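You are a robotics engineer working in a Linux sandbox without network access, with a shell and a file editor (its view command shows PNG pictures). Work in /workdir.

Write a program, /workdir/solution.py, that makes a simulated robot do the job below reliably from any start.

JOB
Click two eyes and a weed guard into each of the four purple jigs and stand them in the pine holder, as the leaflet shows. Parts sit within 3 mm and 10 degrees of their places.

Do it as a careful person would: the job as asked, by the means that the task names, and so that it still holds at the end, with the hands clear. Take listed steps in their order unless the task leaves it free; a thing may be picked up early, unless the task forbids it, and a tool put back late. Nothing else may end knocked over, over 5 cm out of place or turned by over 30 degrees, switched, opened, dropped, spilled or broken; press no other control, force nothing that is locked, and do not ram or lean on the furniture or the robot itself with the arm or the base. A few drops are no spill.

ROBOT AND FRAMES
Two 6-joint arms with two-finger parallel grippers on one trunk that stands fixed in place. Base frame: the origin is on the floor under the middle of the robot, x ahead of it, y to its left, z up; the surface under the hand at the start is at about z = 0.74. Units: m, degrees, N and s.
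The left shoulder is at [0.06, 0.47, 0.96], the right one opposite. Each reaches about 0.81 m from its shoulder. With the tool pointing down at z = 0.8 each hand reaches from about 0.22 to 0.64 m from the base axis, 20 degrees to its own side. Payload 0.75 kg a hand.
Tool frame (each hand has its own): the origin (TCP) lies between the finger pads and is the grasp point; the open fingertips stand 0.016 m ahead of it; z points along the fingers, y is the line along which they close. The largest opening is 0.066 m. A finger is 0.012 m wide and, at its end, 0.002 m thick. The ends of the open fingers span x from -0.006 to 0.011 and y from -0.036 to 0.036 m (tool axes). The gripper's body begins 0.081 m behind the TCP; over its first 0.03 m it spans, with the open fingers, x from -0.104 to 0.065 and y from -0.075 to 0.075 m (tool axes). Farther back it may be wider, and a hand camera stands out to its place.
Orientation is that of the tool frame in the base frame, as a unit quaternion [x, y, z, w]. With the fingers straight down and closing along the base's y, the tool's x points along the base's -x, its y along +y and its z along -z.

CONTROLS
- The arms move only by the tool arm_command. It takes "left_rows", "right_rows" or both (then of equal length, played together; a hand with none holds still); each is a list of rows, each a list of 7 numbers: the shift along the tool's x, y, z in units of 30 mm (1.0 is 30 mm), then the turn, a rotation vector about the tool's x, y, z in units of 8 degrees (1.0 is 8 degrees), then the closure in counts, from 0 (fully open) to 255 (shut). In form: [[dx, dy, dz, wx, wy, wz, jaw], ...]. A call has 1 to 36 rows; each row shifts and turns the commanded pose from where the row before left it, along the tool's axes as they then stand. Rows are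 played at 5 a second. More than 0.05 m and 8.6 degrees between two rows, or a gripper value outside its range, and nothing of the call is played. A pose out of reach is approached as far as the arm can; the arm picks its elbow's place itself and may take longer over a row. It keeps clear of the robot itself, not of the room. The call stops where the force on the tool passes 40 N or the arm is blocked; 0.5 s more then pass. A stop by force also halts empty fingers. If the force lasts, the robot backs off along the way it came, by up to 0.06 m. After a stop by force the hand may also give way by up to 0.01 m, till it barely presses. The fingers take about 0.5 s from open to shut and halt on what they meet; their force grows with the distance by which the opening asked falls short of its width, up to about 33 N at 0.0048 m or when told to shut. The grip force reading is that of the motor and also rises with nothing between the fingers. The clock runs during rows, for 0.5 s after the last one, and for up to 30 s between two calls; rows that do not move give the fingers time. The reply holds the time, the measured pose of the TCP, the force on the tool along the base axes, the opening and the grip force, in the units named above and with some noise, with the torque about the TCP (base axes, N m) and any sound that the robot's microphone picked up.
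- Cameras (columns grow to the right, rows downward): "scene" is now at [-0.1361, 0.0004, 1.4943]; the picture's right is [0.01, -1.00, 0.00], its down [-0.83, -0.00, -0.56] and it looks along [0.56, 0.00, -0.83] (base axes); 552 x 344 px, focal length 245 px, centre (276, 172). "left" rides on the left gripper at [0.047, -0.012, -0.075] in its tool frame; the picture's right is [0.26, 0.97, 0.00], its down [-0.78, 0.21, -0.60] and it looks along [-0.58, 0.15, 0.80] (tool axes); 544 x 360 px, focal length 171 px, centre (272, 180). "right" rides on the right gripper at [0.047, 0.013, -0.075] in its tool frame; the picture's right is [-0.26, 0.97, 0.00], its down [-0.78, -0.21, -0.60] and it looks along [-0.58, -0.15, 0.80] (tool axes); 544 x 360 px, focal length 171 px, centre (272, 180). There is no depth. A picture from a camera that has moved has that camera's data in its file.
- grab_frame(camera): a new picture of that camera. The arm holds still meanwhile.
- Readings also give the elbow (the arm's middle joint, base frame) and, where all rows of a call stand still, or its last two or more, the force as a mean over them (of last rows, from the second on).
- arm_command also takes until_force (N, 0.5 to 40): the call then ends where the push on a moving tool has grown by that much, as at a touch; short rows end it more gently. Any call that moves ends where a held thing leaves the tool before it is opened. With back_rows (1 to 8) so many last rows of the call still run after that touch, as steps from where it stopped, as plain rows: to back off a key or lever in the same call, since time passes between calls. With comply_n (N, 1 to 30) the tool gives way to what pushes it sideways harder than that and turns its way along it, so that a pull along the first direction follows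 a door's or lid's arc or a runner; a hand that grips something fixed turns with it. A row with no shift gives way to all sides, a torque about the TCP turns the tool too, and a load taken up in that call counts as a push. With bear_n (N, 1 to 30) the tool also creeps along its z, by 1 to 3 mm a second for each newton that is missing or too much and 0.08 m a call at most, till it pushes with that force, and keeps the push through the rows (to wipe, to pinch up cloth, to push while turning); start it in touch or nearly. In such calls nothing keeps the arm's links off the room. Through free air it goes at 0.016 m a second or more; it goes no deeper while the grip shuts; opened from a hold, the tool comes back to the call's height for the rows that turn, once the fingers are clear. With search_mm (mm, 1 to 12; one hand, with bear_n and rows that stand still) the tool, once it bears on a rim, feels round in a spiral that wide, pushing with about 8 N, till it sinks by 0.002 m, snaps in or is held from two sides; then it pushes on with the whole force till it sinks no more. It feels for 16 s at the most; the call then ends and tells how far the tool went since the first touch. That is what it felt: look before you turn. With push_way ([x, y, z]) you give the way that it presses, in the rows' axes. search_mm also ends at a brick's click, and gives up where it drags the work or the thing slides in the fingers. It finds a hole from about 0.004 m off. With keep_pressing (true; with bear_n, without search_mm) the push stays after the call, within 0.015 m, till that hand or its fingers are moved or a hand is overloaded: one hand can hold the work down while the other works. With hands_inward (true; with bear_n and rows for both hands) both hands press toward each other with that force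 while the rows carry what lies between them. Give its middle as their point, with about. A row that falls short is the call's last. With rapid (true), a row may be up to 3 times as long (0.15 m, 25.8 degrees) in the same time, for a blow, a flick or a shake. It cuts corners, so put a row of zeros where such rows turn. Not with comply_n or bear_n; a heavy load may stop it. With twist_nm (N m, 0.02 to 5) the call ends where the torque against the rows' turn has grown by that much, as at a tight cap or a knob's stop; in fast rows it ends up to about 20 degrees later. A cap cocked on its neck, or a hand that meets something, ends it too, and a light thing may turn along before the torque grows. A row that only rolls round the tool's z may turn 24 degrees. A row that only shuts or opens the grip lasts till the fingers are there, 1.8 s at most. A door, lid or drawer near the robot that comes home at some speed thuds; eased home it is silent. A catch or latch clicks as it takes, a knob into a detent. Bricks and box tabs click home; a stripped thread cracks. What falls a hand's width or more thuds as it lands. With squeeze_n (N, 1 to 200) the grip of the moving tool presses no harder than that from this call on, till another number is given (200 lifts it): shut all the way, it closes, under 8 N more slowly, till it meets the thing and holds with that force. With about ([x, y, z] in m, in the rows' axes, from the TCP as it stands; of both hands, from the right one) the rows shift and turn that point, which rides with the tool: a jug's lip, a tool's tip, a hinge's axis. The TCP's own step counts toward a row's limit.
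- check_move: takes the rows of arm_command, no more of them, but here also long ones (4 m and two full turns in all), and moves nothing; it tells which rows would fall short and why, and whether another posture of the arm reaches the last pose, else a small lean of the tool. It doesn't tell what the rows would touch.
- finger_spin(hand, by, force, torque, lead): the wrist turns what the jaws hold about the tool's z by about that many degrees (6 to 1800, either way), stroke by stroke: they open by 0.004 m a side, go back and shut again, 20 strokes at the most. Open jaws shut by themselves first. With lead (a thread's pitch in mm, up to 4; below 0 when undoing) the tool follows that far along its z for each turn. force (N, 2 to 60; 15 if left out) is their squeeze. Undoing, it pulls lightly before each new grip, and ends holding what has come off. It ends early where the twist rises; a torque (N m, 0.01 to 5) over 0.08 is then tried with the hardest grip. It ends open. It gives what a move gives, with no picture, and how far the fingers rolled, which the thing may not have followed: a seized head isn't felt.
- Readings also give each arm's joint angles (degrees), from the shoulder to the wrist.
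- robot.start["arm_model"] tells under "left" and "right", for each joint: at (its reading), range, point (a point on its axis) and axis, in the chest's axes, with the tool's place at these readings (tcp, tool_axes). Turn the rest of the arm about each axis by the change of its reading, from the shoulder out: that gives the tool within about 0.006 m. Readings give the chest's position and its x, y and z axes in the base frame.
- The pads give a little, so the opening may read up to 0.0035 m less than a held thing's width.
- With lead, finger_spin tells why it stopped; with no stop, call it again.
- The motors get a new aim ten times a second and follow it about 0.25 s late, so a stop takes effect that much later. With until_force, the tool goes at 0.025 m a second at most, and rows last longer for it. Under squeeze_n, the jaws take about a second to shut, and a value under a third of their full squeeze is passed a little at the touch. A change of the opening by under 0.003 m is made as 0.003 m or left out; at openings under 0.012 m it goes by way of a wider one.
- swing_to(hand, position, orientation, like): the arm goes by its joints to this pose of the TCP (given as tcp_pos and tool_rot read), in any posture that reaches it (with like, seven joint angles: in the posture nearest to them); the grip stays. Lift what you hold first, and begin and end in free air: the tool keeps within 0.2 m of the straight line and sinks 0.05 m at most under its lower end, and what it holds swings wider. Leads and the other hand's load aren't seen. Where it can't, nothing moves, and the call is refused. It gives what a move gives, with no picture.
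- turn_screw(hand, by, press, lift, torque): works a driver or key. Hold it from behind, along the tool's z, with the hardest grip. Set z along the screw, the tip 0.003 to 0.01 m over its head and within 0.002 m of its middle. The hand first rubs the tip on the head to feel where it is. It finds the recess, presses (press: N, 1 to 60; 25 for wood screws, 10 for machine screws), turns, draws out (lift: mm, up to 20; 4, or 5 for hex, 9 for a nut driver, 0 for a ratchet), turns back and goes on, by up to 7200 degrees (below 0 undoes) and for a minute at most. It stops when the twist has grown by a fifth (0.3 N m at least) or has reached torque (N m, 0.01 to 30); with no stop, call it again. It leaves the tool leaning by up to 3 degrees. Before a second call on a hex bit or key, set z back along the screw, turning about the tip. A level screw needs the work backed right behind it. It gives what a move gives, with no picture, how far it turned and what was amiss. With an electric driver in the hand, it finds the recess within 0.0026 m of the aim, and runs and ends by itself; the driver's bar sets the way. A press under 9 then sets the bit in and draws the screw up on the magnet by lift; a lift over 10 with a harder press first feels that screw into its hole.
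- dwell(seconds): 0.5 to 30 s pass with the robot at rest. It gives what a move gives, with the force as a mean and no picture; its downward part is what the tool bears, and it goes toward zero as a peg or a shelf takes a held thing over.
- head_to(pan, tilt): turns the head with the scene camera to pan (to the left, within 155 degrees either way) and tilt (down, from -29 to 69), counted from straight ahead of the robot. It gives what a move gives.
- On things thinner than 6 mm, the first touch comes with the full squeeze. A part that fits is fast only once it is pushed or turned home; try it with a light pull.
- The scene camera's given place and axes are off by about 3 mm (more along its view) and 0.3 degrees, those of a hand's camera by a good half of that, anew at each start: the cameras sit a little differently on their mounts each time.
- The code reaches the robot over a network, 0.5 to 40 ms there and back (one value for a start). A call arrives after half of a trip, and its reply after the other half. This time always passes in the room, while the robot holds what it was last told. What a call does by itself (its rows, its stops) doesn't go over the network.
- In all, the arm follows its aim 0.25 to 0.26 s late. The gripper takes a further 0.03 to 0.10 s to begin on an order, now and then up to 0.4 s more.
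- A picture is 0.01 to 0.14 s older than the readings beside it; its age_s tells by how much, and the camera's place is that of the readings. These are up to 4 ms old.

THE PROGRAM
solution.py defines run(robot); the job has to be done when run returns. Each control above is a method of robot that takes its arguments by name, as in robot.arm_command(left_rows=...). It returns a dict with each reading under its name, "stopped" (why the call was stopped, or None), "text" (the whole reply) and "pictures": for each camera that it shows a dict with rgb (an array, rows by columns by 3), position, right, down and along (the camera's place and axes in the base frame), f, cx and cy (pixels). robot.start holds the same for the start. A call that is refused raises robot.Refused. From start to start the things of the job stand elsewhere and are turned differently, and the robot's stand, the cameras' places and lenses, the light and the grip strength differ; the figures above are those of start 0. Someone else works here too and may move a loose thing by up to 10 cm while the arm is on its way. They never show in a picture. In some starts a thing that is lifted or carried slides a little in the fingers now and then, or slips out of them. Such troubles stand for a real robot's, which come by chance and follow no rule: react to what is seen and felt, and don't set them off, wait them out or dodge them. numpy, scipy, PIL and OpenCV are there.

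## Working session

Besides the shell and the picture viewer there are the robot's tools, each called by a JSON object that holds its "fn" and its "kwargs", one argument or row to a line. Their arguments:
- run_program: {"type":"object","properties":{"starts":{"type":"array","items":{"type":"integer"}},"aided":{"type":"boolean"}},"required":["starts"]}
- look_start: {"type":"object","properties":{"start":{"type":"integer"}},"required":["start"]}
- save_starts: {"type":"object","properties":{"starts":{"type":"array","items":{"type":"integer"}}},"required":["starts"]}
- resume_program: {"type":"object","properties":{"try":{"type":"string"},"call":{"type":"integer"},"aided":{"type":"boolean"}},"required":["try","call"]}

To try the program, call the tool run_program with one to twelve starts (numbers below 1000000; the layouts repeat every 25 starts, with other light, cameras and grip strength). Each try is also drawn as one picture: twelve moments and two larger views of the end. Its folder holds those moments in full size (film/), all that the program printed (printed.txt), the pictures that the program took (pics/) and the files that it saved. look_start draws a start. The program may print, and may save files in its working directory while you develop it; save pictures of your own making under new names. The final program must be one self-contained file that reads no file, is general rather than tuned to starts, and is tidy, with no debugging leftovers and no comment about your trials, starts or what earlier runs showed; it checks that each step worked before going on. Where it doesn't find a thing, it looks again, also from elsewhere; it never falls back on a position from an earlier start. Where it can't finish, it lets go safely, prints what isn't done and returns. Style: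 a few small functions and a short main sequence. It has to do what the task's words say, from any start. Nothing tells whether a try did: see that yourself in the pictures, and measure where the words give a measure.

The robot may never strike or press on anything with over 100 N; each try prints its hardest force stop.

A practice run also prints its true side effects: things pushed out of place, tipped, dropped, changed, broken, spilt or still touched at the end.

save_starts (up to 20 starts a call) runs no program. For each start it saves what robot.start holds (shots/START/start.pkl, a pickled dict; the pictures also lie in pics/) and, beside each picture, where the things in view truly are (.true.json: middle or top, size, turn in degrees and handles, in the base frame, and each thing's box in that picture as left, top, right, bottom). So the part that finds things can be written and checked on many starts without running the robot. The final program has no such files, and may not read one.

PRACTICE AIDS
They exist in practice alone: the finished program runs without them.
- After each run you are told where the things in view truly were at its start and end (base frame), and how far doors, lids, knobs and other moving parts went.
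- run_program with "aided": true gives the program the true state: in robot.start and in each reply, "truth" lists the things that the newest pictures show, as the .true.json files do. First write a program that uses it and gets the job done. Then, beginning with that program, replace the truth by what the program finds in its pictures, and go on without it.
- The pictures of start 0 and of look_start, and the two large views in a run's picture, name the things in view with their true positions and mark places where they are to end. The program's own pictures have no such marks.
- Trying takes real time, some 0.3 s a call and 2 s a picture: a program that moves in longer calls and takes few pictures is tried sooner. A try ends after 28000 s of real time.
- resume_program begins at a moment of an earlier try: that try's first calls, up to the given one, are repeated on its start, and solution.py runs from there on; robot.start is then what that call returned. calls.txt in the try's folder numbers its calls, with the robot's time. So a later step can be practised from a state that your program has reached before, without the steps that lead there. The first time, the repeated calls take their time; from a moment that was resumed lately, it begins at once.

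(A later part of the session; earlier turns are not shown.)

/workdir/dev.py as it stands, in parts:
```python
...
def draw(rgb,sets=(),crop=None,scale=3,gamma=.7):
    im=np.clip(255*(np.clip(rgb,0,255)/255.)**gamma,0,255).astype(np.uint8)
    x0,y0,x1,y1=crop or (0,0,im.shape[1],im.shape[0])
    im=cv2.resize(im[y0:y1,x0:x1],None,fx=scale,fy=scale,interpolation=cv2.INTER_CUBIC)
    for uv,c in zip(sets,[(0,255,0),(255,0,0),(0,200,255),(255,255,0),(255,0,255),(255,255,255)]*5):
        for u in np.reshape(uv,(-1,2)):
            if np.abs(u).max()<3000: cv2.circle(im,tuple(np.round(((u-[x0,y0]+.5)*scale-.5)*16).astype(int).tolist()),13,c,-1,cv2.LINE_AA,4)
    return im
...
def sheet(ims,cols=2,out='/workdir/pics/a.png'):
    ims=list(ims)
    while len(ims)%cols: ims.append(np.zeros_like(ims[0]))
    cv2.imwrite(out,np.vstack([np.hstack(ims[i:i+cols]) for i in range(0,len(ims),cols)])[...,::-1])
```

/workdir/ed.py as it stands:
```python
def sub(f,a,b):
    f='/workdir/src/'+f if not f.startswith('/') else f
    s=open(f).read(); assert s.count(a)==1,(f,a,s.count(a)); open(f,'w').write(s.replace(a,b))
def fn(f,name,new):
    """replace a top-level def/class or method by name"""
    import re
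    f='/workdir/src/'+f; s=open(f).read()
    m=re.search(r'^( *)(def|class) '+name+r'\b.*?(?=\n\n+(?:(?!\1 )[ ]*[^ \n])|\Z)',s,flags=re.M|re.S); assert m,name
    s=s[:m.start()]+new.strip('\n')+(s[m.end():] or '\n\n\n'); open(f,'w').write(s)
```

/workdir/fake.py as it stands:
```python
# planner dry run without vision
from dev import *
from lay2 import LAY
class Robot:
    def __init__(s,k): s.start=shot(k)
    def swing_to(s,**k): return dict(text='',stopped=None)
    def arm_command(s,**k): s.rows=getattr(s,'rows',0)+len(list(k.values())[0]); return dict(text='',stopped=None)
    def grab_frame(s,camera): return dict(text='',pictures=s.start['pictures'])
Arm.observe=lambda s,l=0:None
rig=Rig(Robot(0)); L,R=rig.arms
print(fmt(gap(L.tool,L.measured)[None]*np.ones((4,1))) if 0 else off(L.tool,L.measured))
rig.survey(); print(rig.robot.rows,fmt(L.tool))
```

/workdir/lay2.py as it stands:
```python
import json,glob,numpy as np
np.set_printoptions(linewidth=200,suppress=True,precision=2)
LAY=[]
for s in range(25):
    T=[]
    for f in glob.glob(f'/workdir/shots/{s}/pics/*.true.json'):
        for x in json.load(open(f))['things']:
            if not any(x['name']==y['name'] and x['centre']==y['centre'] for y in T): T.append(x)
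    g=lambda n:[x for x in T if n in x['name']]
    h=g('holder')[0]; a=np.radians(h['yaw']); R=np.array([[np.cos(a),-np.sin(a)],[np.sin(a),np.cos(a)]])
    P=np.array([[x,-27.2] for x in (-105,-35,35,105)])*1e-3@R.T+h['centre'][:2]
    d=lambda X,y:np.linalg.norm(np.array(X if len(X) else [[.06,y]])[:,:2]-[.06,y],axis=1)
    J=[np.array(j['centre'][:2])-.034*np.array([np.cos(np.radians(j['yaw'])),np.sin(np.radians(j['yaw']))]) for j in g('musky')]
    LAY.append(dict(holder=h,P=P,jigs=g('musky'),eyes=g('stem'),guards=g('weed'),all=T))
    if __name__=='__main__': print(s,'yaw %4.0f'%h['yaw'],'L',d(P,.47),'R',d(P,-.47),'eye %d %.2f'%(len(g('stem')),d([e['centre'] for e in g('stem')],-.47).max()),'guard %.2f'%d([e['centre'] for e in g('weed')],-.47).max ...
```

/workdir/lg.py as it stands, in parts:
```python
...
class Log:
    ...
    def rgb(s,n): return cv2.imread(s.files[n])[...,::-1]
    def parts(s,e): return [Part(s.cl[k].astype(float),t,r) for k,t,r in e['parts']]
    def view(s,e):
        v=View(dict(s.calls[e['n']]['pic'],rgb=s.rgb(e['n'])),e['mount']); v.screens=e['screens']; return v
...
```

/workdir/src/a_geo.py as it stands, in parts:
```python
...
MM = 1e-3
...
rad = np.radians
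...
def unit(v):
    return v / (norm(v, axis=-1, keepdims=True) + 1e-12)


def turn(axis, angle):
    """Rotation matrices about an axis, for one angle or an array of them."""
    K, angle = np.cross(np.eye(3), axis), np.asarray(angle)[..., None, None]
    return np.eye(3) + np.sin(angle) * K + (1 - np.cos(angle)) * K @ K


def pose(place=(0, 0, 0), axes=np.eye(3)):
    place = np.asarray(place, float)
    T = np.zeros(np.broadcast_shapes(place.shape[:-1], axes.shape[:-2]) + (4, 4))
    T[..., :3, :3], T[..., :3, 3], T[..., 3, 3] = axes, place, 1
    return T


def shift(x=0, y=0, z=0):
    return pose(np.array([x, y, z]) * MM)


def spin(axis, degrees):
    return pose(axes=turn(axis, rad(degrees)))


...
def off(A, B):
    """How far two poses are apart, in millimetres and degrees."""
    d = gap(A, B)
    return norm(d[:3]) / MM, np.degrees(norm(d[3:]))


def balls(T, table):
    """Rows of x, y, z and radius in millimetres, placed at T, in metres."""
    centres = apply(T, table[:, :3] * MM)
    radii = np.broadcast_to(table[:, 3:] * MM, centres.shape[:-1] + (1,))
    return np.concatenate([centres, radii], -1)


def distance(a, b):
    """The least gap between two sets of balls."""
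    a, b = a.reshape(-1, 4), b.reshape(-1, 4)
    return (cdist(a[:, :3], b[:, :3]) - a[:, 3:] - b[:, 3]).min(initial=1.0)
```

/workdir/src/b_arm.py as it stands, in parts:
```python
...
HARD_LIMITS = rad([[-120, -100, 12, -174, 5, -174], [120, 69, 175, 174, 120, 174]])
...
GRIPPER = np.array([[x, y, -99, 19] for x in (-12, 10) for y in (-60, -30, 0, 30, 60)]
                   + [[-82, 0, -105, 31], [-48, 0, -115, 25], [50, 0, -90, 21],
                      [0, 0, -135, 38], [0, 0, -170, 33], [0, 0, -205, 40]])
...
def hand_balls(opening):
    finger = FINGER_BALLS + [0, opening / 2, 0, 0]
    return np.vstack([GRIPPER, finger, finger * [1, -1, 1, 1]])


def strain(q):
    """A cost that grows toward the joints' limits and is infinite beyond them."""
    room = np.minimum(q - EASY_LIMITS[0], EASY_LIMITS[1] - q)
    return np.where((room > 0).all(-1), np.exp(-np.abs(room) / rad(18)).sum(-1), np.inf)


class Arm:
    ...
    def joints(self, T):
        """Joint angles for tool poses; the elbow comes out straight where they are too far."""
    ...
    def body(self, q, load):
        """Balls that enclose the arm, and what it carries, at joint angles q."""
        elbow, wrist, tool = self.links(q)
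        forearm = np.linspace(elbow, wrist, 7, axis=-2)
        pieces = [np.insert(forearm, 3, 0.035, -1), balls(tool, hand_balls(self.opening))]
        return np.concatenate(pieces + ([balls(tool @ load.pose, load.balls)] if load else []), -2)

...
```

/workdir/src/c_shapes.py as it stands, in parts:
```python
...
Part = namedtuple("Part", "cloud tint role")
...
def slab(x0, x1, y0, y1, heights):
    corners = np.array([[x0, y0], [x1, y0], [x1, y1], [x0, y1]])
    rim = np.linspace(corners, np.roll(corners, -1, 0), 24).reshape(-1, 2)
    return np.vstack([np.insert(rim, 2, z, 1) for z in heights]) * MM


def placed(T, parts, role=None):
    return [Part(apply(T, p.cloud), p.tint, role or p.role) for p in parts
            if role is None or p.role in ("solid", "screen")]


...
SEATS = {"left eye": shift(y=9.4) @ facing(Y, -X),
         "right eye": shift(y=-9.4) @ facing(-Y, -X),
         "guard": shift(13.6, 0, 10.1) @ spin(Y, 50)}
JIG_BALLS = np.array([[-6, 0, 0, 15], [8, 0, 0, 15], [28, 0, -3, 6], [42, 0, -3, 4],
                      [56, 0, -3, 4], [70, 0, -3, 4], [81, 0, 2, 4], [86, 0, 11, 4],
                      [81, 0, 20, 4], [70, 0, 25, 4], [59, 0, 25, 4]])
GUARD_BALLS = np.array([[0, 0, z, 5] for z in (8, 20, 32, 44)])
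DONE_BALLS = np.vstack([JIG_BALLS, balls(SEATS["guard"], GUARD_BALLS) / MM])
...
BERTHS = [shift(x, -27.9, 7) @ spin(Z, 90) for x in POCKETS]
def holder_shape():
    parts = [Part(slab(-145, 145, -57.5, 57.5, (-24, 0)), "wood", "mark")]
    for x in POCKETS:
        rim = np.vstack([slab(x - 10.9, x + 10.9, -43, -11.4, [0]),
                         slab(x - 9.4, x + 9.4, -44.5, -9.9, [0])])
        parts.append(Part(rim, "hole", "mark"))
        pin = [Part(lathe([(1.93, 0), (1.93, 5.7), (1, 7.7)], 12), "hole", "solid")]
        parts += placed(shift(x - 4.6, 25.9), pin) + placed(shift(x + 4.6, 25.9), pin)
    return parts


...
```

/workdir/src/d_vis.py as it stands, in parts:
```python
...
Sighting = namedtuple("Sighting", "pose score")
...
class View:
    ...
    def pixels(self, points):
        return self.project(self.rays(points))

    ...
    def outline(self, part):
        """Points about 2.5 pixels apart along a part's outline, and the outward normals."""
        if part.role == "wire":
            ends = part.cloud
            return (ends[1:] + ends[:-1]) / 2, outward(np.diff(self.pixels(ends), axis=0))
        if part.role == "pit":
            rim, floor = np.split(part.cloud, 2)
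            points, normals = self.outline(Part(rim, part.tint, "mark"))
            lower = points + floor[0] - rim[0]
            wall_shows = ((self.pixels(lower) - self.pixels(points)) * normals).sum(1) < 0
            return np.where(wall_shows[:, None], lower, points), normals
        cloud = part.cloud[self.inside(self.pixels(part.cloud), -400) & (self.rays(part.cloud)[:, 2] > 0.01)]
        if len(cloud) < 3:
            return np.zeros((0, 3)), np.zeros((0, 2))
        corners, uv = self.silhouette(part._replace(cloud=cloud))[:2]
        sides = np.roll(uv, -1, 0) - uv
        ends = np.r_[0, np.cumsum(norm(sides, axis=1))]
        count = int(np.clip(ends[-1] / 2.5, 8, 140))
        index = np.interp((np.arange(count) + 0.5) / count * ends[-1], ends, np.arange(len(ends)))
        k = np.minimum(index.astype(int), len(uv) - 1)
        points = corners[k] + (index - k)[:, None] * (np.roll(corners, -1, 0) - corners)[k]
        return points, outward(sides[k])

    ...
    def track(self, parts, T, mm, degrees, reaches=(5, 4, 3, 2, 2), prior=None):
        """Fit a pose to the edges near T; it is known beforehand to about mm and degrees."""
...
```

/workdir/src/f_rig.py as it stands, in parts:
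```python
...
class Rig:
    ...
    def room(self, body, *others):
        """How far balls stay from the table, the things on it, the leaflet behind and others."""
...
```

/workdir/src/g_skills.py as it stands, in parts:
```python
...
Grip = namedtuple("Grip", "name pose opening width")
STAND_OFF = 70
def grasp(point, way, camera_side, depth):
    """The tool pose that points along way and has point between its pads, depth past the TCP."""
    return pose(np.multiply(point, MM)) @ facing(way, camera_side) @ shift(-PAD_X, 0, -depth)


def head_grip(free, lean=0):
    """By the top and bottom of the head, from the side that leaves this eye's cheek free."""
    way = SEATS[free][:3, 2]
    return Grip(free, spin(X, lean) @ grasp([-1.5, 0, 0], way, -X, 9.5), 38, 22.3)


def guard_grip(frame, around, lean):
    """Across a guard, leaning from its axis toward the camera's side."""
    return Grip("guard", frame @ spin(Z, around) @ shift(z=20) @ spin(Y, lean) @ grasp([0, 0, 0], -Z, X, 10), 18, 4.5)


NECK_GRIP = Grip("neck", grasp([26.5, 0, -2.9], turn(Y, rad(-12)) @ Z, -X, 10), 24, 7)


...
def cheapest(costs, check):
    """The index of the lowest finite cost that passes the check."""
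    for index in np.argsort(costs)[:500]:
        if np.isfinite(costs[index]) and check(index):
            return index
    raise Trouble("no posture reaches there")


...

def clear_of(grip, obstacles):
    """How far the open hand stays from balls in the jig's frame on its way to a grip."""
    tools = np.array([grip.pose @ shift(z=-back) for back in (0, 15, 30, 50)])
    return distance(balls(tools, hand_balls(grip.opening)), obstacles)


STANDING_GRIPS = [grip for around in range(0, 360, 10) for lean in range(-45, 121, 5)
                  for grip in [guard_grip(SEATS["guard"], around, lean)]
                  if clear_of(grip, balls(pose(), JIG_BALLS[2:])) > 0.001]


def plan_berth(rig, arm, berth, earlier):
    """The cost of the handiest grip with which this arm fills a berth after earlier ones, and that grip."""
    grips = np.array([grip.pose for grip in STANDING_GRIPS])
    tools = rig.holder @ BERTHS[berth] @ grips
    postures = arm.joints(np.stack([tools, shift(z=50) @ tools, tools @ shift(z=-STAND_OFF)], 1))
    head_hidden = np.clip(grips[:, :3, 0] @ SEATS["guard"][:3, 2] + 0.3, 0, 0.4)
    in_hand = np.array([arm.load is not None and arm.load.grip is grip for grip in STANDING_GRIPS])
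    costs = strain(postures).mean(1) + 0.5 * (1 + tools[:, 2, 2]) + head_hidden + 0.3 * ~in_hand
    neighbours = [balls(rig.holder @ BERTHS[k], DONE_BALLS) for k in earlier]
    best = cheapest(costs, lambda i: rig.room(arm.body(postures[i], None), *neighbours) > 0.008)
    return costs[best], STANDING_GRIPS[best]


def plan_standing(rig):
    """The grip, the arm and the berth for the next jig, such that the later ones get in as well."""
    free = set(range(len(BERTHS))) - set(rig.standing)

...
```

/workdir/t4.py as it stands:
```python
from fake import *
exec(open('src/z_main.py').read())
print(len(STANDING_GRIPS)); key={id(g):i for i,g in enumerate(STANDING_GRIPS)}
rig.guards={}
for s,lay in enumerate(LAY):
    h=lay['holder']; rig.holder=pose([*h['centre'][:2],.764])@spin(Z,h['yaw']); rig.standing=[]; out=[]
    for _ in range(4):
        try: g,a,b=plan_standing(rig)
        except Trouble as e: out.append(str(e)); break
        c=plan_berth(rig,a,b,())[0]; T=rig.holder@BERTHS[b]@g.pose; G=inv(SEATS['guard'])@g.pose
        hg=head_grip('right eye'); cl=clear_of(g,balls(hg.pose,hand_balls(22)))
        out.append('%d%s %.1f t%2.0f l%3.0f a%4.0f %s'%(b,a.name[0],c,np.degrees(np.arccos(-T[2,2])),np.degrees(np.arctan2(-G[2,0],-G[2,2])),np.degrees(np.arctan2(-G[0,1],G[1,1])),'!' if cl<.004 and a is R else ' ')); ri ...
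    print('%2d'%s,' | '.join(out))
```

View /workdir/pics/a.png

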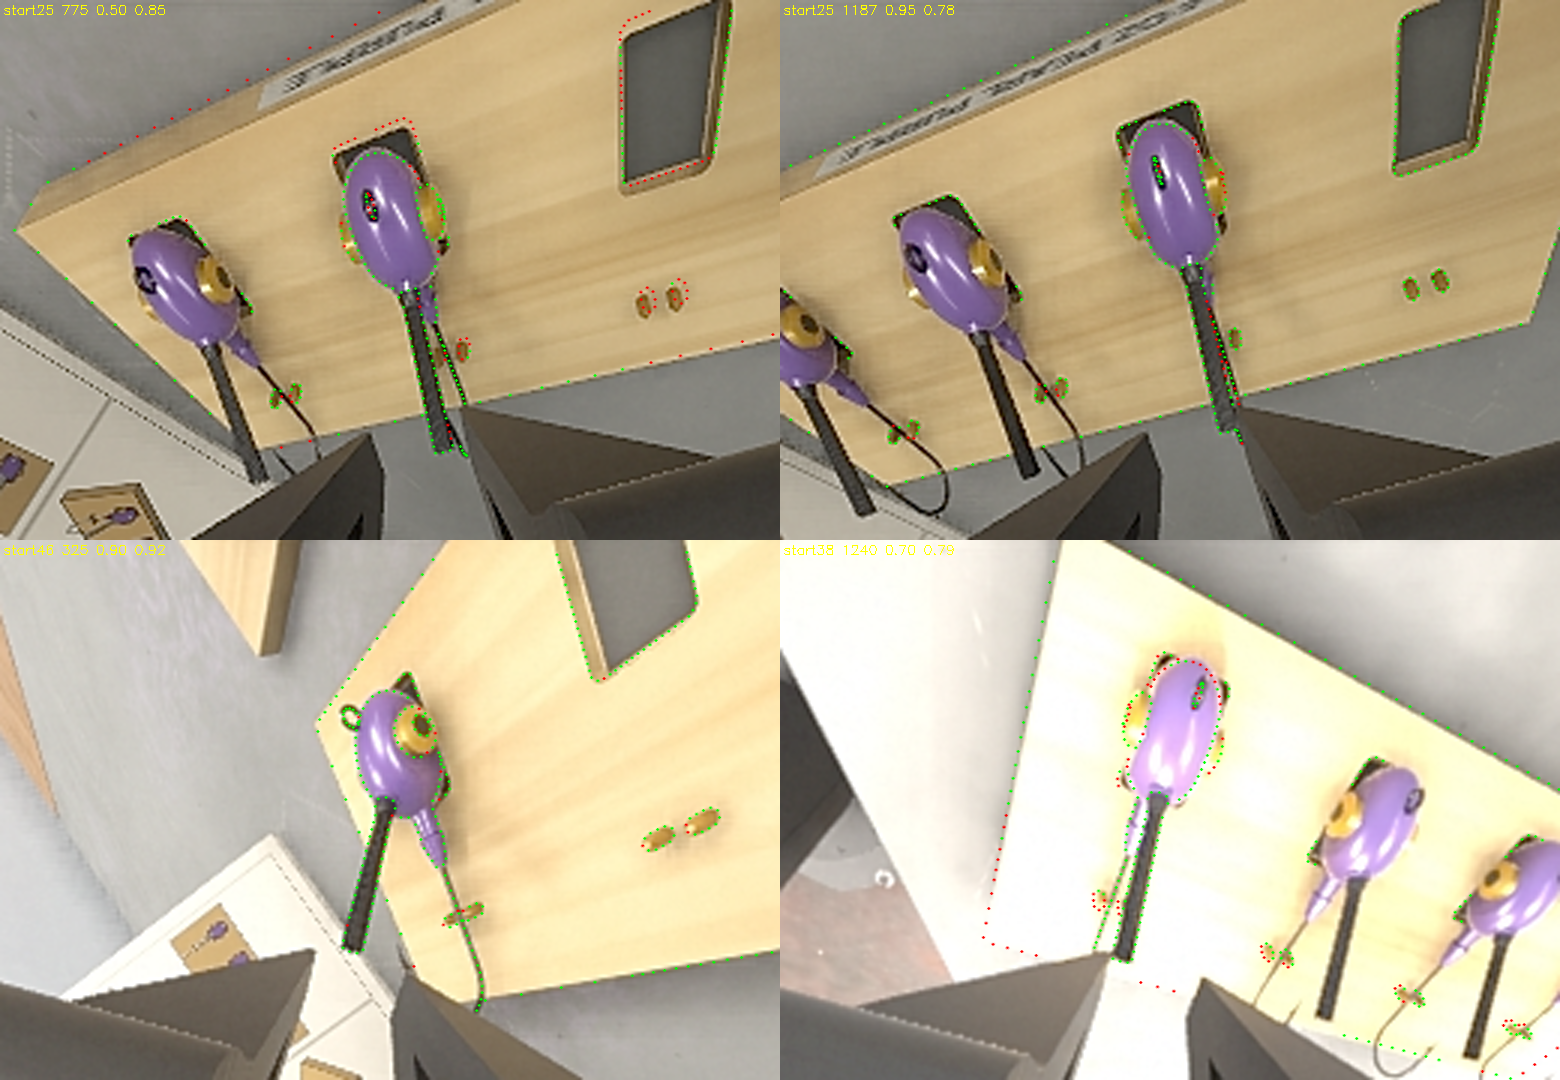

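```bash
cd /workdir && python - <<'E'
from ed import *
sub('d_vis.py','''        if part.role == "pit":
            rim, floor = np.split(part.cloud, 2)
            points, normals = self.outline(Part(rim, part.tint, "mark"))
            lower = points + floor[0] - rim[0]
            wall_shows = ((self.pixels(lower) - self.pixels(points)) * normals).sum(1) < 0
            return np.where(wall_shows[:, None], lower, points), normals
''','')
sub('c_shapes.py','''        rim = np.vstack([slab(x - 10.9, x + 10.9, -43, -11.4, [0]),
                         slab(x - 9.4, x + 9.4, -44.5, -9.9, [0])])''','''        rim = np.vstack([slab(x - 11, x + 11, -42.7, -11.7, [0]),
                         slab(x - 9, x + 9, -44.7, -9.7, [0])])''')
sub('c_shapes.py','placed(shift(x - 4.6, 25.9), pin) + placed(shift(x + 4.6, 25.9), pin)','placed(shift(x - 4.6, 26), pin) + placed(shift(x + 4.6, 26), pin)')
E
cat > /tmp/e.py <<'E'
import sys; sys.path.insert(0,'/workdir')
from lg import *
from collections import defaultdict
res=defaultdict(list)
for r in sys.argv[1:]:
    l=Log(r)
    for e in l.looks:
        if e['kind']=='search' and e['n']<1600:
            v=l.view(e); P=l.parts(e); s=Sighting(e['T'],e['score']); sc=[s.score]
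            for k in range(3):
                t=v.track(P,s.pose,20,6,(14,10,7,5,3,2,2))
                if t.score>s.score: s=t
                sc.append(s.score)
            res[e['tag'].split(':')[0]].append(sc+list(off(e['T'],s.pose)))
            if sc[-1]-sc[0]>.1 or sc[-1]<.62: print(r[9:],e['n'],e['tag'],np.round(np.array(sc)*100),np.round(off(e['T'],s.pose),1))
for k,v in res.items(): print(k,len(v),np.mean(v,0)*[100,100,100,100,1,1])
E
time python /tmp/e.py 027_start{25,28,29,35,38,46,47}
```

```text
25 1467 take_over:left [62. 62. 62. 62.] [0. 0.]
28 227 take_over:left [58. 58. 58. 58.] [0. 0.]
29 348 take_over:left [50. 56. 56. 56.] [4.3 5. ]
29 995 take_over:left [58. 58. 58. 58.] [0. 0.]
35 596 take_over:right [55. 55. 55. 55.] [0. 0.]
35 1063 take_over:right [60. 60. 60. 60.] [0. 0.]
38 1229 stand:left [62. 62. 62. 62.] [0. 0.]
38 1262 stand:left [59. 59. 59. 59.] [0. 0.]
46 1116 take_over:left [61. 61. 61. 61.] [0. 0.]
fetch_jig 52 [88.9 89.  89.  89.   0.   0. ]
fetch_part 78 [91.5 91.6 91.6 91.6  0.   0. ]
fit 78 [80.5 80.6 80.6 80.6  0.1  0.1]
take_over 107 [79.7 79.8 79.8 79.9  0.1  0.3]
stand 39 [85.3 85.5 85.5 85.5  0.1  0. ]
real	0m39.149s
user	0m38.097s
sys	0m0.214s
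```

```bash
cd /workdir && cat > /tmp/e.py <<'E'
import sys; sys.path.insert(0,'/workdir')
from lg import *
from collections import defaultdict
cnt=defaultdict(lambda:[0,0,0])
for r in sys.argv[1:]:
    l=Log(r); s0=1
    for e in l.looks:
        if e['kind']=='search': s0=e['score']
        elif e['fn']=='update' and e['n']<1600:
            c=cnt[e['tag'].split(':')[0]]; c[0]+=1
            if e['score']<.85*s0:
                v=l.view(e); P=l.parts(e); c[1]+=1
                t=v.track(P,e['T'],20,6,(14,10,7,5,3,2,2))
                if t.score>e['score']+.08: c[2]+=1; print(r[9:],e['n'],e['tag'],'%.2f %.2f %.2f'%(s0,e['score'],t.score),np.round(off(e['T'],t.pose),1))
print(dict(cnt))
E
time python /tmp/e.py 027_start{25,28,29,35,38,46,47}
```

```text
25 219 fit:right,guard 0.83 0.67 0.76 [1.2 2.2]
25 257 take_over:right 0.88 0.40 0.85 [3.8 3.5]
25 692 take_over:right 0.76 0.39 0.81 [5.9 3.4]
25 775 stand:right 0.92 0.50 0.86 [2.  1.6]
25 814 stand:right 0.93 0.54 0.85 [1.6 1.5]
25 913 take_over:right 0.90 0.27 0.78 [9.6 3.2]
25 1055 fit:right,guard 0.86 0.70 0.81 [0.1 2. ]
25 1122 take_over:left 0.83 0.66 0.76 [0.3 7.8]
25 1282 take_over:right 0.84 0.62 0.85 [0.6 8.6]
25 1290 take_over:right 0.84 0.69 0.89 [ 0.3 15.3]
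25 1482 take_over:left 0.62 0.51 0.62 [2.2 7. ]
35 89 take_over:right 0.91 0.67 0.87 [0.2 8. ]
35 92 take_over:right 0.91 0.76 0.87 [0.2 3.5]
35 592 take_over:right 0.64 0.47 0.60 [13.   7.5]
35 595 take_over:right 0.64 0.33 0.55 [ 1.4 16.5]
46 240 take_over:right 0.87 0.71 0.87 [0.1 4.8]
46 242 take_over:right 0.87 0.67 0.81 [1.8 8.8]
46 293 stand:left 0.85 0.53 0.75 [2.3 4.1]
46 296 stand:left 0.85 0.61 0.76 [1.4 3.1]
46 307 stand:left 0.82 0.52 0.77 [2.4 4.7]
46 313 stand:left 0.82 0.54 0.71 [4.5 5.3]
46 810 take_over:right 0.68 0.55 0.69 [1.3 9.1]
46 812 take_over:right 0.68 0.57 0.67 [1.  8.2]
47 47 fit:right,left eye 0.81 0.67 0.84 [2.4 5.1]
47 338 stand:right 0.93 0.27 0.96 [5.2 1.4]
47 360 stand:right 0.96 0.08 0.43 [9.3 3.1]
{'fetch_jig': [121, 10, 0], 'fetch_part': [376, 0, 0], 'fit': [590, 66, 3], 'take_over': [617, 46, 15], 'stand': [241, 14, 8]}
real	0m7.104s
user	0m6.875s
sys	0m0.132s
```

```bash
cd /workdir && python - <<'E'
from lg import *
l=Log('027_start29')
es=[e for e in l.looks if e['tag'].startswith('fetch_part') and e['fn']=='update']
g=[e for e in es if 'guard' in e['tag']]; y=[e for e in es if 'eye' in e['tag']]
j=[e for e in l.looks if e['tag'].startswith('fetch_jig') and e['kind']=='search']
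ims=[draw(l.rgb(e['n']),crop=(92,0,452,260),scale=2) for e in (y[-9],y[-6],g[-5],j[2])]
sheet(ims)
E
```

```text
(no output)
```

View /workdir/pics/a.png

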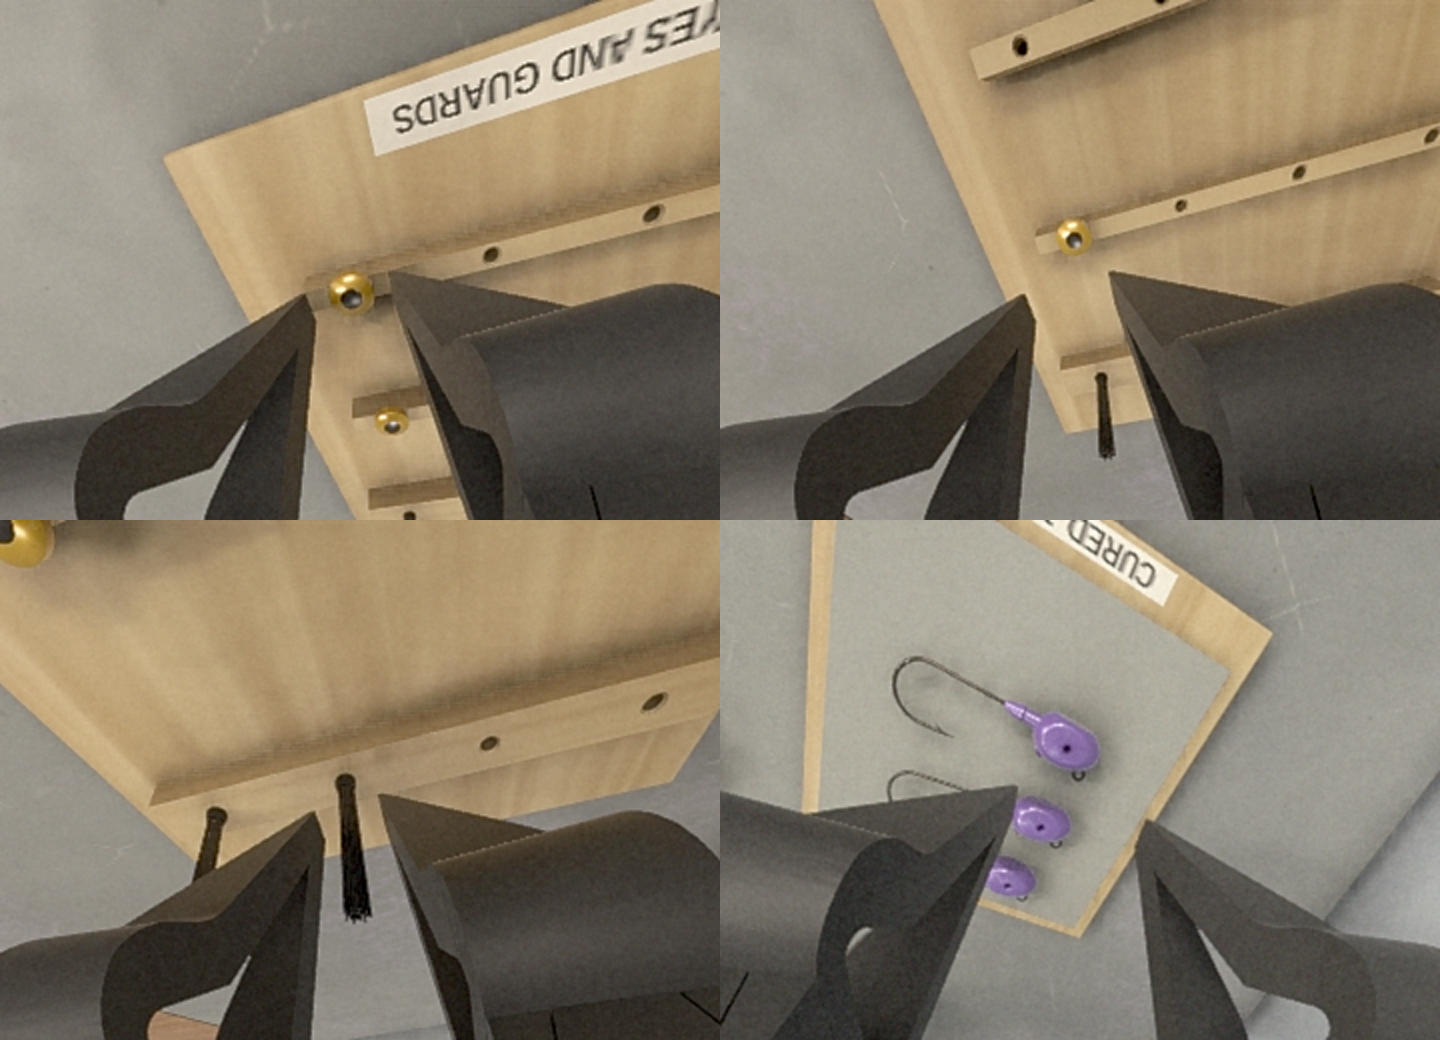

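```bash
cd /workdir && mkdir -p old/src2 && cp src/*.py old/src2/ && cat > /tmp/f.py <<'E'
import sys; sys.path.insert(0,'/workdir')
from dev import *
def neck_grip(roll): return Grip("neck", shift(26.5,0,-2.9)@spin(X,roll)@grasp([0,0,0], turn(Y, rad(-12)) @ Z, -X, 9.5), 24, 7)
def cheek_grip(lean,side): return Grip("cheeks", spin(Y,lean)@grasp([0,0,0],-Z,side*X,12),40,29.4)
G={'hL':head_grip('left eye'),'hR':head_grip('right eye'),'n0':neck_grip(0),'n20':neck_grip(20),'n35':neck_grip(35),'n-35':neck_grip(-35),'g155':guard_grip(SEATS['guard'],155,20),'g0':guard_grip(SEATS['guard'],0,25),'g80':guard_grip(SEATS['guard'],0,80),'g180':guard_grip(SEATS['guard'],180,-40),'c40':cheek_grip(-40,1),'c0':cheek_grip(0,1)}
print('     ',' '.join('%5s'%k for k in G))
for a,A in G.items(): print('%5s'%a,' '.join('%5.1f'%(1e3*clear_of(B,balls(A.pose,hand_balls(A.width)))) for B in G.values()), ' jig %.1f guard %.1f'%(1e3*clear_of(A,balls(pose(),JIG_BALLS[2:])),1e3*clear_of(A,balls(SEATS['guard'],GUARD_BALLS))), A.pose[:3,2].round(2),A.pose[:3,0].round(2))
E
python /tmp/f.py
```

```text
         hL    hR    n0   n20   n35  n-35  g155    g0   g80  g180   c40    c0
   hL -80.0  -4.1   3.6   9.1  10.4  -9.0  11.5  13.0  13.2  12.8  -7.1 -19.3  jig 21.5 guard 10.3 [0. 1. 0.] [-1.  0.  0.]
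   hR  -4.1 -80.0   3.6  -1.5  -9.0  10.4  15.8  13.0  13.2  12.8  -7.1 -19.3  jig 21.5 guard 10.3 [ 0. -1.  0.] [-1.  0.  0.]
   n0   5.0   5.0 -80.0 -41.1 -38.9 -38.9  12.3  15.8 -40.9 -26.3  22.4  21.1  jig 2.0 guard 13.4 [-0.21  0.    0.98] [-0.98  0.   -0.21]
  n20  10.8  -0.5 -41.1 -80.0 -44.2 -32.7  10.5  14.0 -35.3 -17.8  21.1  20.1  jig 2.0 guard 9.5 [-0.21 -0.33  0.92] [-0.98  0.07 -0.2 ]
  n35  13.2  -9.0 -38.9 -44.2 -80.0 -28.8   9.4  12.9 -39.0  -4.4  18.9  17.8  jig 2.0 guard 6.4 [-0.21 -0.56  0.8 ] [-0.98  0.12 -0.17]
 n-35  -9.0  13.2 -38.9 -32.7 -28.8 -80.0  13.3  12.9 -39.0  -4.4  18.9  17.8  jig 2.0 guard 6.4 [-0.21  0.56  0.8 ] [-0.98 -0.12 -0.17]
 g155  13.7  16.0  15.6  11.0   7.4   9.5 -80.0 -47.4  -4.6 -30.0  30.8 -20.5  jig 7.0 guard -0.4 [-0.52 -0.14 -0.84] [-0.81  0.4   0.43]
   g0  14.4  14.4  16.9  12.2   8.6   8.6 -47.4 -80.0 -19.5 -48.5  30.8  19.6  jig 1.1 guard -0.1 [-0.97  0.   -0.26] [ 0.26  0.   -0.97]
  g80  14.8  14.8 -38.2 -28.0 -12.9 -12.9  -5.1 -45.7 -80.0 -64.1  30.6  20.7  jig -0.2 guard 0.1 [-0.77  0.    0.64] [-0.64  0.   -0.77]
 g180  14.7  14.7 -26.3 -17.8  -4.4  -4.4 -15.4 -48.5 -64.1 -80.0  30.2  20.4  jig -0.4 guard 0.1 [-1.  0. -0.] [-0.  0.  1.]
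  c40  -5.8  -5.8  18.3  18.0  18.0  18.0  26.4  27.4  27.2  26.7 -80.0 -55.5  jig 25.9 guard 23.0 [ 0.64  0.   -0.77] [0.77 0.   0.64]
   c0 -22.8 -22.8  16.8  16.2  15.9  15.9 -19.8  15.1  15.4  15.2 -55.5 -80.0  jig 24.7 guard 17.0 [ 0.  0. -1.] [1. 0. 0.]
```

```bash
cd /workdir && python - <<'E'
from ed import *
F='g_skills.py'
sub(F,'''NECK_GRIP = Grip("neck", grasp([26.5, 0, -2.9], turn(Y, rad(-12)) @ Z, -X, 10), 24, 7)
''','''def neck_grip(roll):
    """Across the neck, from below."""
    return Grip("neck", shift(26.5, 0, -2.9) @ spin(X, roll) @ spin(Y, -12) @ grasp([0, 0, 0], Z, -X, 9.5), 24, 7)


def cheek_grip(fitted, lean, side):
    """By both cheeks or their eyes, from above and leaning toward the nose."""
    left, right = (14.7 if eye in fitted else 9.4 for eye in ("left eye", "right eye"))
    T = spin(Y, -lean) @ grasp([-lean / 30, (left - right) / 2, 0], -Z, side * X, 12)
    return Grip("cheeks", T, left + right + 12, left + right - 0.5)


def clear_of(grip, obstacles):
    """How far the open hand stays from balls in the jig's frame on its way to a grip."""
    tools = np.array([grip.pose @ shift(z=-back) for back in (0, 15, 30, 50)])
    return distance(balls(tools, hand_balls(grip.opening)), obstacles)


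def go_together(a, b):
    """Whether the two hands can hold a jig in these grips at once."""
    return all(clear_of(one, balls(other.pose, hand_balls(other.width))) > 0.003
               for one, other in ((a, b), (b, a)))
''')
sub(F,'''def clear_of(grip, obstacles):
    """How far the open hand stays from balls in the jig's frame on its way to a grip."""
    tools = np.array([grip.pose @ shift(z=-back) for back in (0, 15, 30, 50)])
    return distance(balls(tools, hand_balls(grip.opening)), obstacles)


STANDING_GRIPS = [grip for around in range(0, 360, 10) for lean in range(-45, 121, 5)
                  for grip in [guard_grip(SEATS["guard"], around, lean)]
                  if clear_of(grip, balls(pose(), JIG_BALLS[2:])) > 0.001]
''','''STANDING_GRIPS = [grip for around in range(0, 360, 10) for lean in range(-45, 121, 5)
                  for grip in [guard_grip(SEATS["guard"], around, lean)]
                  if clear_of(grip, balls(pose(), JIG_BALLS[2:])) > 0.001]
STANDING_GRIPS += [cheek_grip(SEATS, lean, side) for lean in range(0, 56, 4) for side in (1, -1)]
''')
fn(F,'plan_berth','''
def plan_berth(rig, arm, berth, earlier):
    """The cost of the handiest grip with which this arm fills a berth after earlier ones, and that grip."""
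    grips = np.array([grip.pose for grip in STANDING_GRIPS])
    tools = shift(z=3) @ rig.holder @ BERTHS[berth] @ grips
    farther = pose(0.015 * unit(((rig.holder @ BERTHS[berth])[:3, 3] - arm.shoulder) * [1, 1, 0]))
    postures = arm.joints(np.stack([tools, farther @ tools, shift(z=50) @ tools, tools @ shift(z=-STAND_OFF)], 1))
    by_guard = np.array([grip.name == "guard" for grip in STANDING_GRIPS])
    head_hidden = np.clip(grips[:, :3, 0] @ SEATS["guard"][:3, 2] + 0.3, 0, 0.4)
    low_view = np.clip(0.5 + (tools @ arm.mount)[:, 2, 2], 0, 1)
    costs = (strain(postures).mean(1) + 0.5 * (1 + tools[:, 2, 2]) + np.where(by_guard, head_hidden, 0.4)
             + low_view + rig.dice.uniform(0, 0.1, len(tools)))
    neighbours = [balls(rig.holder @ BERTHS[k], DONE_BALLS) for k in earlier]
    best = cheapest(costs, lambda i: rig.room(arm.body(postures[i], None), *neighbours) > 0.006)
    return costs[best], STANDING_GRIPS[best]
''')
s=open('t4.py').read()
s=s[:s.index("        hg=head_grip")]+'''        q=np.degrees(a.joints(T))
        out.append('%d%s %.1f t%2.0f %s q%2.0f/%2.0f'%(b,a.name[0],c,np.degrees(np.arccos(-T[2,2])),'l%3.0f a%4.0f'%(np.degrees(np.arctan2(-G[2,0],-G[2,2])),np.degrees(np.arctan2(-G[0,1],G[1,1]))) if g.name=='guard' else 'CHEEK %+.1f'%g.pose[0,0],q[1],q[2])); rig.standing.append(b)
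    print('%2d'%s,' | '.join(out))
'''
open('t4.py','w').write(s)
E
python t4.py | tail -26
```

```text
615
 0 3r 1.3 t35 l 80 a -20 q57/53 | 1l 0.6 t32 l 20 a -20 q46/75 | 2r 0.9 t26 l 75 a -10 q53/59 | 0l 0.6 t21 l 30 a -10 q39/86
 1 2r 0.7 t24 l 55 a  30 q48/67 | 1l 0.7 t20 l 70 a  -0 q50/63 | 0l 0.6 t20 l 70 a  -0 q47/69 | 3r 0.5 t15 l 50 a  20 q41/80
 2 0l 0.5 t13 l 60 a  10 q47/67 | 3l 0.4 t 9 l 55 a -10 q29/100 | 2l 0.4 t 5 l 55 a  -0 q33/92 | 1l 0.4 t 9 l 55 a  10 q39/83
 3 2l 1.0 t21 l-30 a-170 q48/66 | 3l 1.1 t28 l-25 a-160 q49/67 | 1r 0.7 t23 l 50 a -30 q50/63 | 0r 0.5 t17 l 65 a -10 q43/76
 4 2l 0.8 t12 l-40 a 170 q41/78 | 1l 0.9 t10 l-40 a-180 q42/76 | 0r 0.6 t22 l 65 a -20 q46/71 | 3l 0.8 t20 l-35 a-160 q41/81
 5 0l 2.2 t48 l 90 a  30 q63/49 | 1l 1.2 t33 l 70 a  30 q59/50 | 2l 0.8 t26 l 70 a  20 q50/65 | 3l 0.6 t17 l 65 a  10 q46/69
 6 0r 1.1 t30 l 35 a -40 q56/53 | 2l 1.2 t34 l 20 a  30 q56/56 | 3l 1.2 t34 l 20 a  30 q51/66 | 1l 1.5 t39 l 20 a  50 q61/48
 7 0l 2.5 t58 l105 a  20 q64/53 | 1r 1.1 t36 l 35 a  50 q56/56 | 2r 0.7 t23 l 40 a  30 q49/67 | 3r 0.6 t26 l 25 a  10 q42/80
 8 1l 0.8 t30 l 20 a  10 q45/76 | 2l 0.9 t20 l-30 a-180 q44/73 | 0r 0.9 t32 l 30 a -40 q55/57 | 3l 0.9 t16 l-35 a-170 q41/79
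 9 2l 0.8 t30 l 25 a -30 q48/70 | 1l 0.7 t26 l 25 a -10 q43/78 | 0l 0.8 t21 l 30 a -10 q38/87 | 3l 1.1 t39 l 20 a -50 q56/59
10 1l 1.2 t37 l 45 a  50 q59/50 | 2l 0.7 t23 l 50 a  30 q49/65 | 3l 0.5 t16 l 45 a  20 q40/81 | 0r 1.3 t34 l-20 a 150 q54/60
11 0r 0.9 t30 l 25 a -30 q54/58 | 1l 1.1 t34 l 20 a  30 q56/55 | 2l 0.9 t28 l 25 a  20 q51/64 | 3l 1.0 t30 l 20 a  10 q44/78
12 1r 0.8 t22 l 65 a -20 q52/60 | 3l 1.0 t30 l 20 a -10 q44/78 | 0r 0.5 t17 l 65 a -10 q43/75 | 2l 1.0 t20 l-30 a-180 q46/71
13 1l 1.2 t34 l 60 a  40 q57/54 | 2l 0.7 t19 l 60 a  20 q50/63 | 0r 1.5 t39 l 20 a  50 q59/51 | 3l 0.4 t17 l 65 a  10 q41/80
14 2l 0.9 t37 l 65 a -40 q56/56 | 3r 0.9 t30 l 75 a  20 q54/57 | 0l 0.5 t20 l 70 a  -0 q44/75 | 1l 0.7 t26 l 75 a -10 q47/70
15 2r 1.3 t40 l 70 a  40 q61/48 | 1l 1.0 t30 l 75 a -20 q56/54 | 0l 0.8 t26 l 75 a -10 q51/63 | 3r 0.8 t26 l 70 a  20 q53/59
16 3r 0.6 t22 l 65 a  20 q47/69 | 2l 0.5 t25 l 35 a -30 q43/78 | 1l 0.4 t 9 l 45 a -10 q34/92 | 0l 0.4 t12 l 40 a -10 q25/109
17 0r 0.9 t34 l 20 a  30 q52/63 | 1r 0.9 t30 l 20 a  10 q47/73 | 2l 0.7 t22 l 65 a  20 q49/64 | 3l 0.6 t20 l 70 a  -0 q45/72
18 2l 0.8 t22 l 70 a  10 q52/59 | 3r 0.6 t20 l 35 a  20 q45/73 | 0l 1.4 t35 l 80 a  20 q60/48 | 1l 1.1 t26 l 75 a  10 q56/52
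19 2l 0.8 t21 l 30 a  10 q37/88 | 0r 0.7 t19 l 60 a -20 q48/67 | 1l 0.8 t 5 l-45 a-180 q39/82 | 3l 0.7 t20 l 30 a  -0 q42/78
20 2l 0.4 t 9 l 55 a  10 q39/83 | 0l 0.9 t29 l 65 a  30 q52/62 | 3l 0.4 t 9 l 45 a  10 q34/93 | 1l 0.6 t22 l 70 a  10 q46/71
21 no free pocket is within reach
22 0l 0.5 t21 l 30 a -10 q42/79 | 3r 3.3 t71 l110 a -40 q64/60 | 2l 1.1 t36 l 35 a -50 q57/55 | 1l 0.7 t36 l 20 a -40 q50/70
23 2l 0.8 t26 l 25 a  10 q44/76 | 1r 0.8 t30 l 50 a -40 q50/65 | 3l 0.9 t16 l-35 a-170 q43/75 | 0r 0.6 t20 l 35 a -20 q44/74
24 1l 0.9 t26 l 75 a  10 q52/60 | 2l 0.8 t25 l 75 a  -0 q49/66 | 0l 1.2 t31 l 80 a  10 q57/52 | 3l 0.7 t22 l 70 a  10 q47/68
```

```bash
cd /workdir && cat > /tmp/g.py <<'E'
import sys; sys.path.insert(0,'/workdir')
from fake import *
rig.guards={}
for s,b,arm in ((7,0,L),(21,3,R),(22,3,R)):
    h=LAY[s]['holder']; rig.holder=pose([*h['centre'][:2],.764])@spin(Z,h['yaw'])
    for g in STANDING_GRIPS[-28:][12:]:
        T=shift(z=3)@rig.holder@BERTHS[b]@g.pose; q=arm.joints(T)
        print(s,'t%.0f'%np.degrees(np.arccos(-T[2,2])),'%+.1f'%g.pose[0,0],np.degrees(q).round(),'%.1f'%strain(q),'%.1f'%(1e3*rig.room(arm.body(q,None))), '%.1f'%(1e3*rig.room(balls(T,GRIPPER))))
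E
python /tmp/g.py | tail -48
```

```text
7 t24 +0.9 [ -33.   78.   11.  -17.   74. -133.] inf 4.8 49.7
7 t24 -0.9 [-33.  78.  11. -17.  74.  46.] inf 5.1 62.0
7 t28 +0.9 [ -32.   79.   11.  -21.   71. -131.] inf 4.9 40.6
7 t28 -0.9 [-32.  79.  11. -20.  71.  48.] inf 5.4 55.9
7 t32 +0.8 [ -31.   80.   11.  -24.   68. -129.] inf 4.9 31.2
7 t32 -0.8 [-32.  79.  11. -24.  68.  50.] inf 5.5 49.4
7 t36 +0.8 [ -30.   80.   11.  -28.   65. -126.] inf 4.6 21.6
7 t36 -0.8 [-31.  80.  11. -28.  65.  53.] inf 5.4 42.6
7 t40 +0.8 [ -30.   81.   11.  -32.   62. -124.] inf 4.1 11.7
7 t40 -0.8 [-30.  81.  11. -32.  62.  56.] inf 5.1 35.5
7 t44 +0.7 [ -29.   76.   23.  -39.   55. -116.] inf 1.6 1.6
7 t44 -0.7 [-29.  81.  14. -37.  59.  60.] inf 4.6 28.2
7 t48 +0.7 [ -28.   73.   31.  -47.   50. -108.] inf -8.6 -8.6
7 t48 -0.7 [-28.  75.  28. -46.  51.  70.] inf 4.3 20.7
7 t52 +0.6 [ -27.   72.   36.  -55.   47. -100.] inf -18.9 -18.9
7 t52 -0.6 [-28.  73.  34. -54.  48.  78.] inf 4.0 12.9
21 t24 +0.9 [ 35.  78.  11.  13.  70. 146.] inf 4.8 49.7
21 t24 -0.9 [ 36.  78.  11.  13.  70. -34.] inf 5.1 62.0
21 t28 +0.9 [ 35.  79.  11.  16.  67. 144.] inf 4.9 40.6
21 t28 -0.9 [ 35.  79.  11.  16.  67. -35.] inf 5.4 55.9
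21 t32 +0.8 [ 34.  80.  11.  19.  63. 142.] inf 4.8 31.2
21 t32 -0.8 [ 34.  79.  11.  19.  63. -37.] inf 5.5 49.4
21 t36 +0.8 [ 33.  80.  11.  22.  59. 140.] inf 4.4 21.6
21 t36 -0.8 [ 34.  80.  11.  22.  59. -40.] inf 5.3 42.6
21 t40 +0.8 [ 33.  75.  25.  28.  49. 133.] inf 4.0 11.7
21 t40 -0.8 [ 33.  81.  11.  26.  56. -42.] inf 4.9 35.5
21 t44 +0.7 [ 32.  71.  35.  36.  42. 125.] inf 1.6 1.6
21 t44 -0.7 [ 33.  72.  31.  34.  44. -53.] inf 4.6 28.2
21 t48 +0.7 [ 32.  69.  41.  45.  37. 116.] inf -8.6 -8.6
21 t48 -0.7 [ 32.  70.  38.  43.  38. -62.] inf 4.3 20.7
21 t52 +0.6 [ 31.  68.  45.  56.  34. 105.] inf -18.9 -18.9
21 t52 -0.6 [ 31.  68.  43.  54.  35. -72.] inf 4.0 12.9
22 t24 +0.9 [ 34.  78.  11.  15.  72. 139.] inf 4.8 49.7
22 t24 -0.9 [ 34.  78.  11.  15.  72. -40.] inf 5.2 62.0
22 t28 +0.9 [ 33.  79.  11.  19.  69. 137.] inf 4.9 40.6
22 t28 -0.9 [ 33.  79.  11.  18.  69. -42.] inf 5.4 55.9
22 t32 +0.8 [ 32.  80.  11.  22.  65. 135.] inf 4.8 31.2
22 t32 -0.8 [ 32.  79.  11.  22.  65. -44.] inf 5.5 49.4
22 t36 +0.8 [ 31.  80.  11.  26.  62. 132.] inf 4.5 21.6
22 t36 -0.8 [ 32.  80.  11.  25.  62. -47.] inf 5.4 42.6
22 t40 +0.8 [ 31.  76.  21.  31.  55. 126.] inf 4.0 11.7
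22 t40 -0.8 [ 31.  81.  11.  29.  59. -50.] inf 5.0 35.5
22 t44 +0.7 [ 30.  72.  32.  39.  48. 118.] inf 1.6 1.6
22 t44 -0.7 [ 30.  74.  28.  37.  49. -59.] inf 4.6 28.2
22 t48 +0.7 [ 29.  70.  38.  47.  43. 110.] inf -8.6 -8.6
22 t48 -0.7 [ 30.  71.  35.  46.  44. -68.] inf 4.3 20.7
22 t52 +0.6 [ 29.  69.  42.  56.  41. 101.] inf -18.9 -18.9
22 t52 -0.6 [ 29.  70.  40.  55.  41. -77.] inf 4.0 12.9
```

```bash
cd /workdir && cat > /tmp/g.py <<'E'
import sys; sys.path.insert(0,'/workdir')
from fake import *
rig.guards={}
LIM=HARD_LIMITS.copy(); LIM[0,4]=rad(9); LIM[1,1]=rad(68.5)
def margin(arm,b,hz,depth,up):
    G=[(a,l,Grip('guard',SEATS['guard']@spin(Z,a)@shift(z=hz)@spin(Y,l)@grasp([0,0,0],-Z,X,depth),18,4.5)) for a in range(0,360,10) for l in range(-60,131,5)]
    P=np.array([g.pose for _,_,g in G]); place=rig.holder@BERTHS[b]@spin(Y,-up)
    w=unit((place[:3,3]-arm.shoulder)*[1,1,0]); m=np.full(len(G),-99.)
    for d in range(-20,60,2):
        q=arm.joints(pose(w*d*MM)@place@P); ok=((q>LIM[0])&(q<LIM[1])).all(-1); m[ok]=d
    for i in np.argsort(-m):
        if clear_of(G[i][2],balls(pose(),JIG_BALLS[2:]))>.001 and rig.room(arm.body(arm.joints(place@P[i]),None))>.004:
            return '%2.0f(a%d l%d t%.0f)'%(m[i],G[i][0],G[i][1],np.degrees(np.arccos(-(place@P[i])[2,2])))
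for s,b,arm in ((5,0,L),(7,0,L),(7,0,R),(21,3,R),(21,3,L),(22,3,R),(22,3,L),(13,0,R),(6,1,L)):
    h=LAY[s]['holder']; rig.holder=pose([*h['centre'][:2],.764])@spin(Z,h['yaw'])
    print(s,arm.name[0],*[margin(arm,b,*o) for o in ((20,10,0),(14,10,0),(20,13,0),(14,13,0),(20,10,8),(14,13,8),(26,13,8))])
E
python /tmp/g.py | tail -9
```

```text
5 l 30(a220 l95 t58) 26(a210 l105 t62) 32(a220 l95 t58) 34(a220 l95 t58) 34(a230 l95 t69) 38(a220 l90 t59) 36(a230 l100 t73)
7 l 22(a220 l100 t62) 26(a210 l110 t66) 28(a220 l110 t71) 30(a210 l110 t66) 28(a220 l95 t64) 32(a220 l95 t64) 30(a220 l105 t72)
7 r -99(a350 l-45 t9) -99(a350 l-45 t9) -18(a50 l-50 t38) -99(a350 l-45 t9) 14(a260 l55 t59) -12(a60 l-50 t43) 22(a260 l55 t59)
21 r 10(a160 l115 t68) 12(a160 l105 t58) 14(a150 l105 t62) 16(a160 l105 t58) 12(a160 l95 t56) 18(a160 l95 t56) 18(a160 l100 t61)
21 l -99(a350 l-45 t9) -99(a350 l-45 t9) -2(a310 l-60 t42) -99(a350 l-45 t9) 24(a100 l55 t59)  6(a300 l-60 t49) 32(a280 l-55 t59)
22 r 18(a150 l100 t57) 20(a150 l100 t57) 20(a150 l100 t57) 22(a150 l100 t57) 24(a150 l95 t59) 28(a150 l95 t59) 24(a150 l95 t59)
22 l -99(a350 l-45 t9) -99(a350 l-45 t9) -16(a130 l55 t39) -99(a350 l-45 t9) 16(a100 l55 t59) -8(a120 l55 t46) 24(a270 l-50 t61)
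13 r 44(a350 l15 t65) 36(a350 l10 t60) 46(a340 l10 t59) 38(a350 l10 t60) 38(a350 l15 t57) 34(a0 l20 t62) 46(a350 l15 t57)
6 l 30(a350 l15 t65) 22(a350 l10 t60) 32(a340 l10 t59) 24(a350 l10 t60) 26(a350 l15 t57) 20(a0 l15 t57) 34(a350 l15 t57)
```

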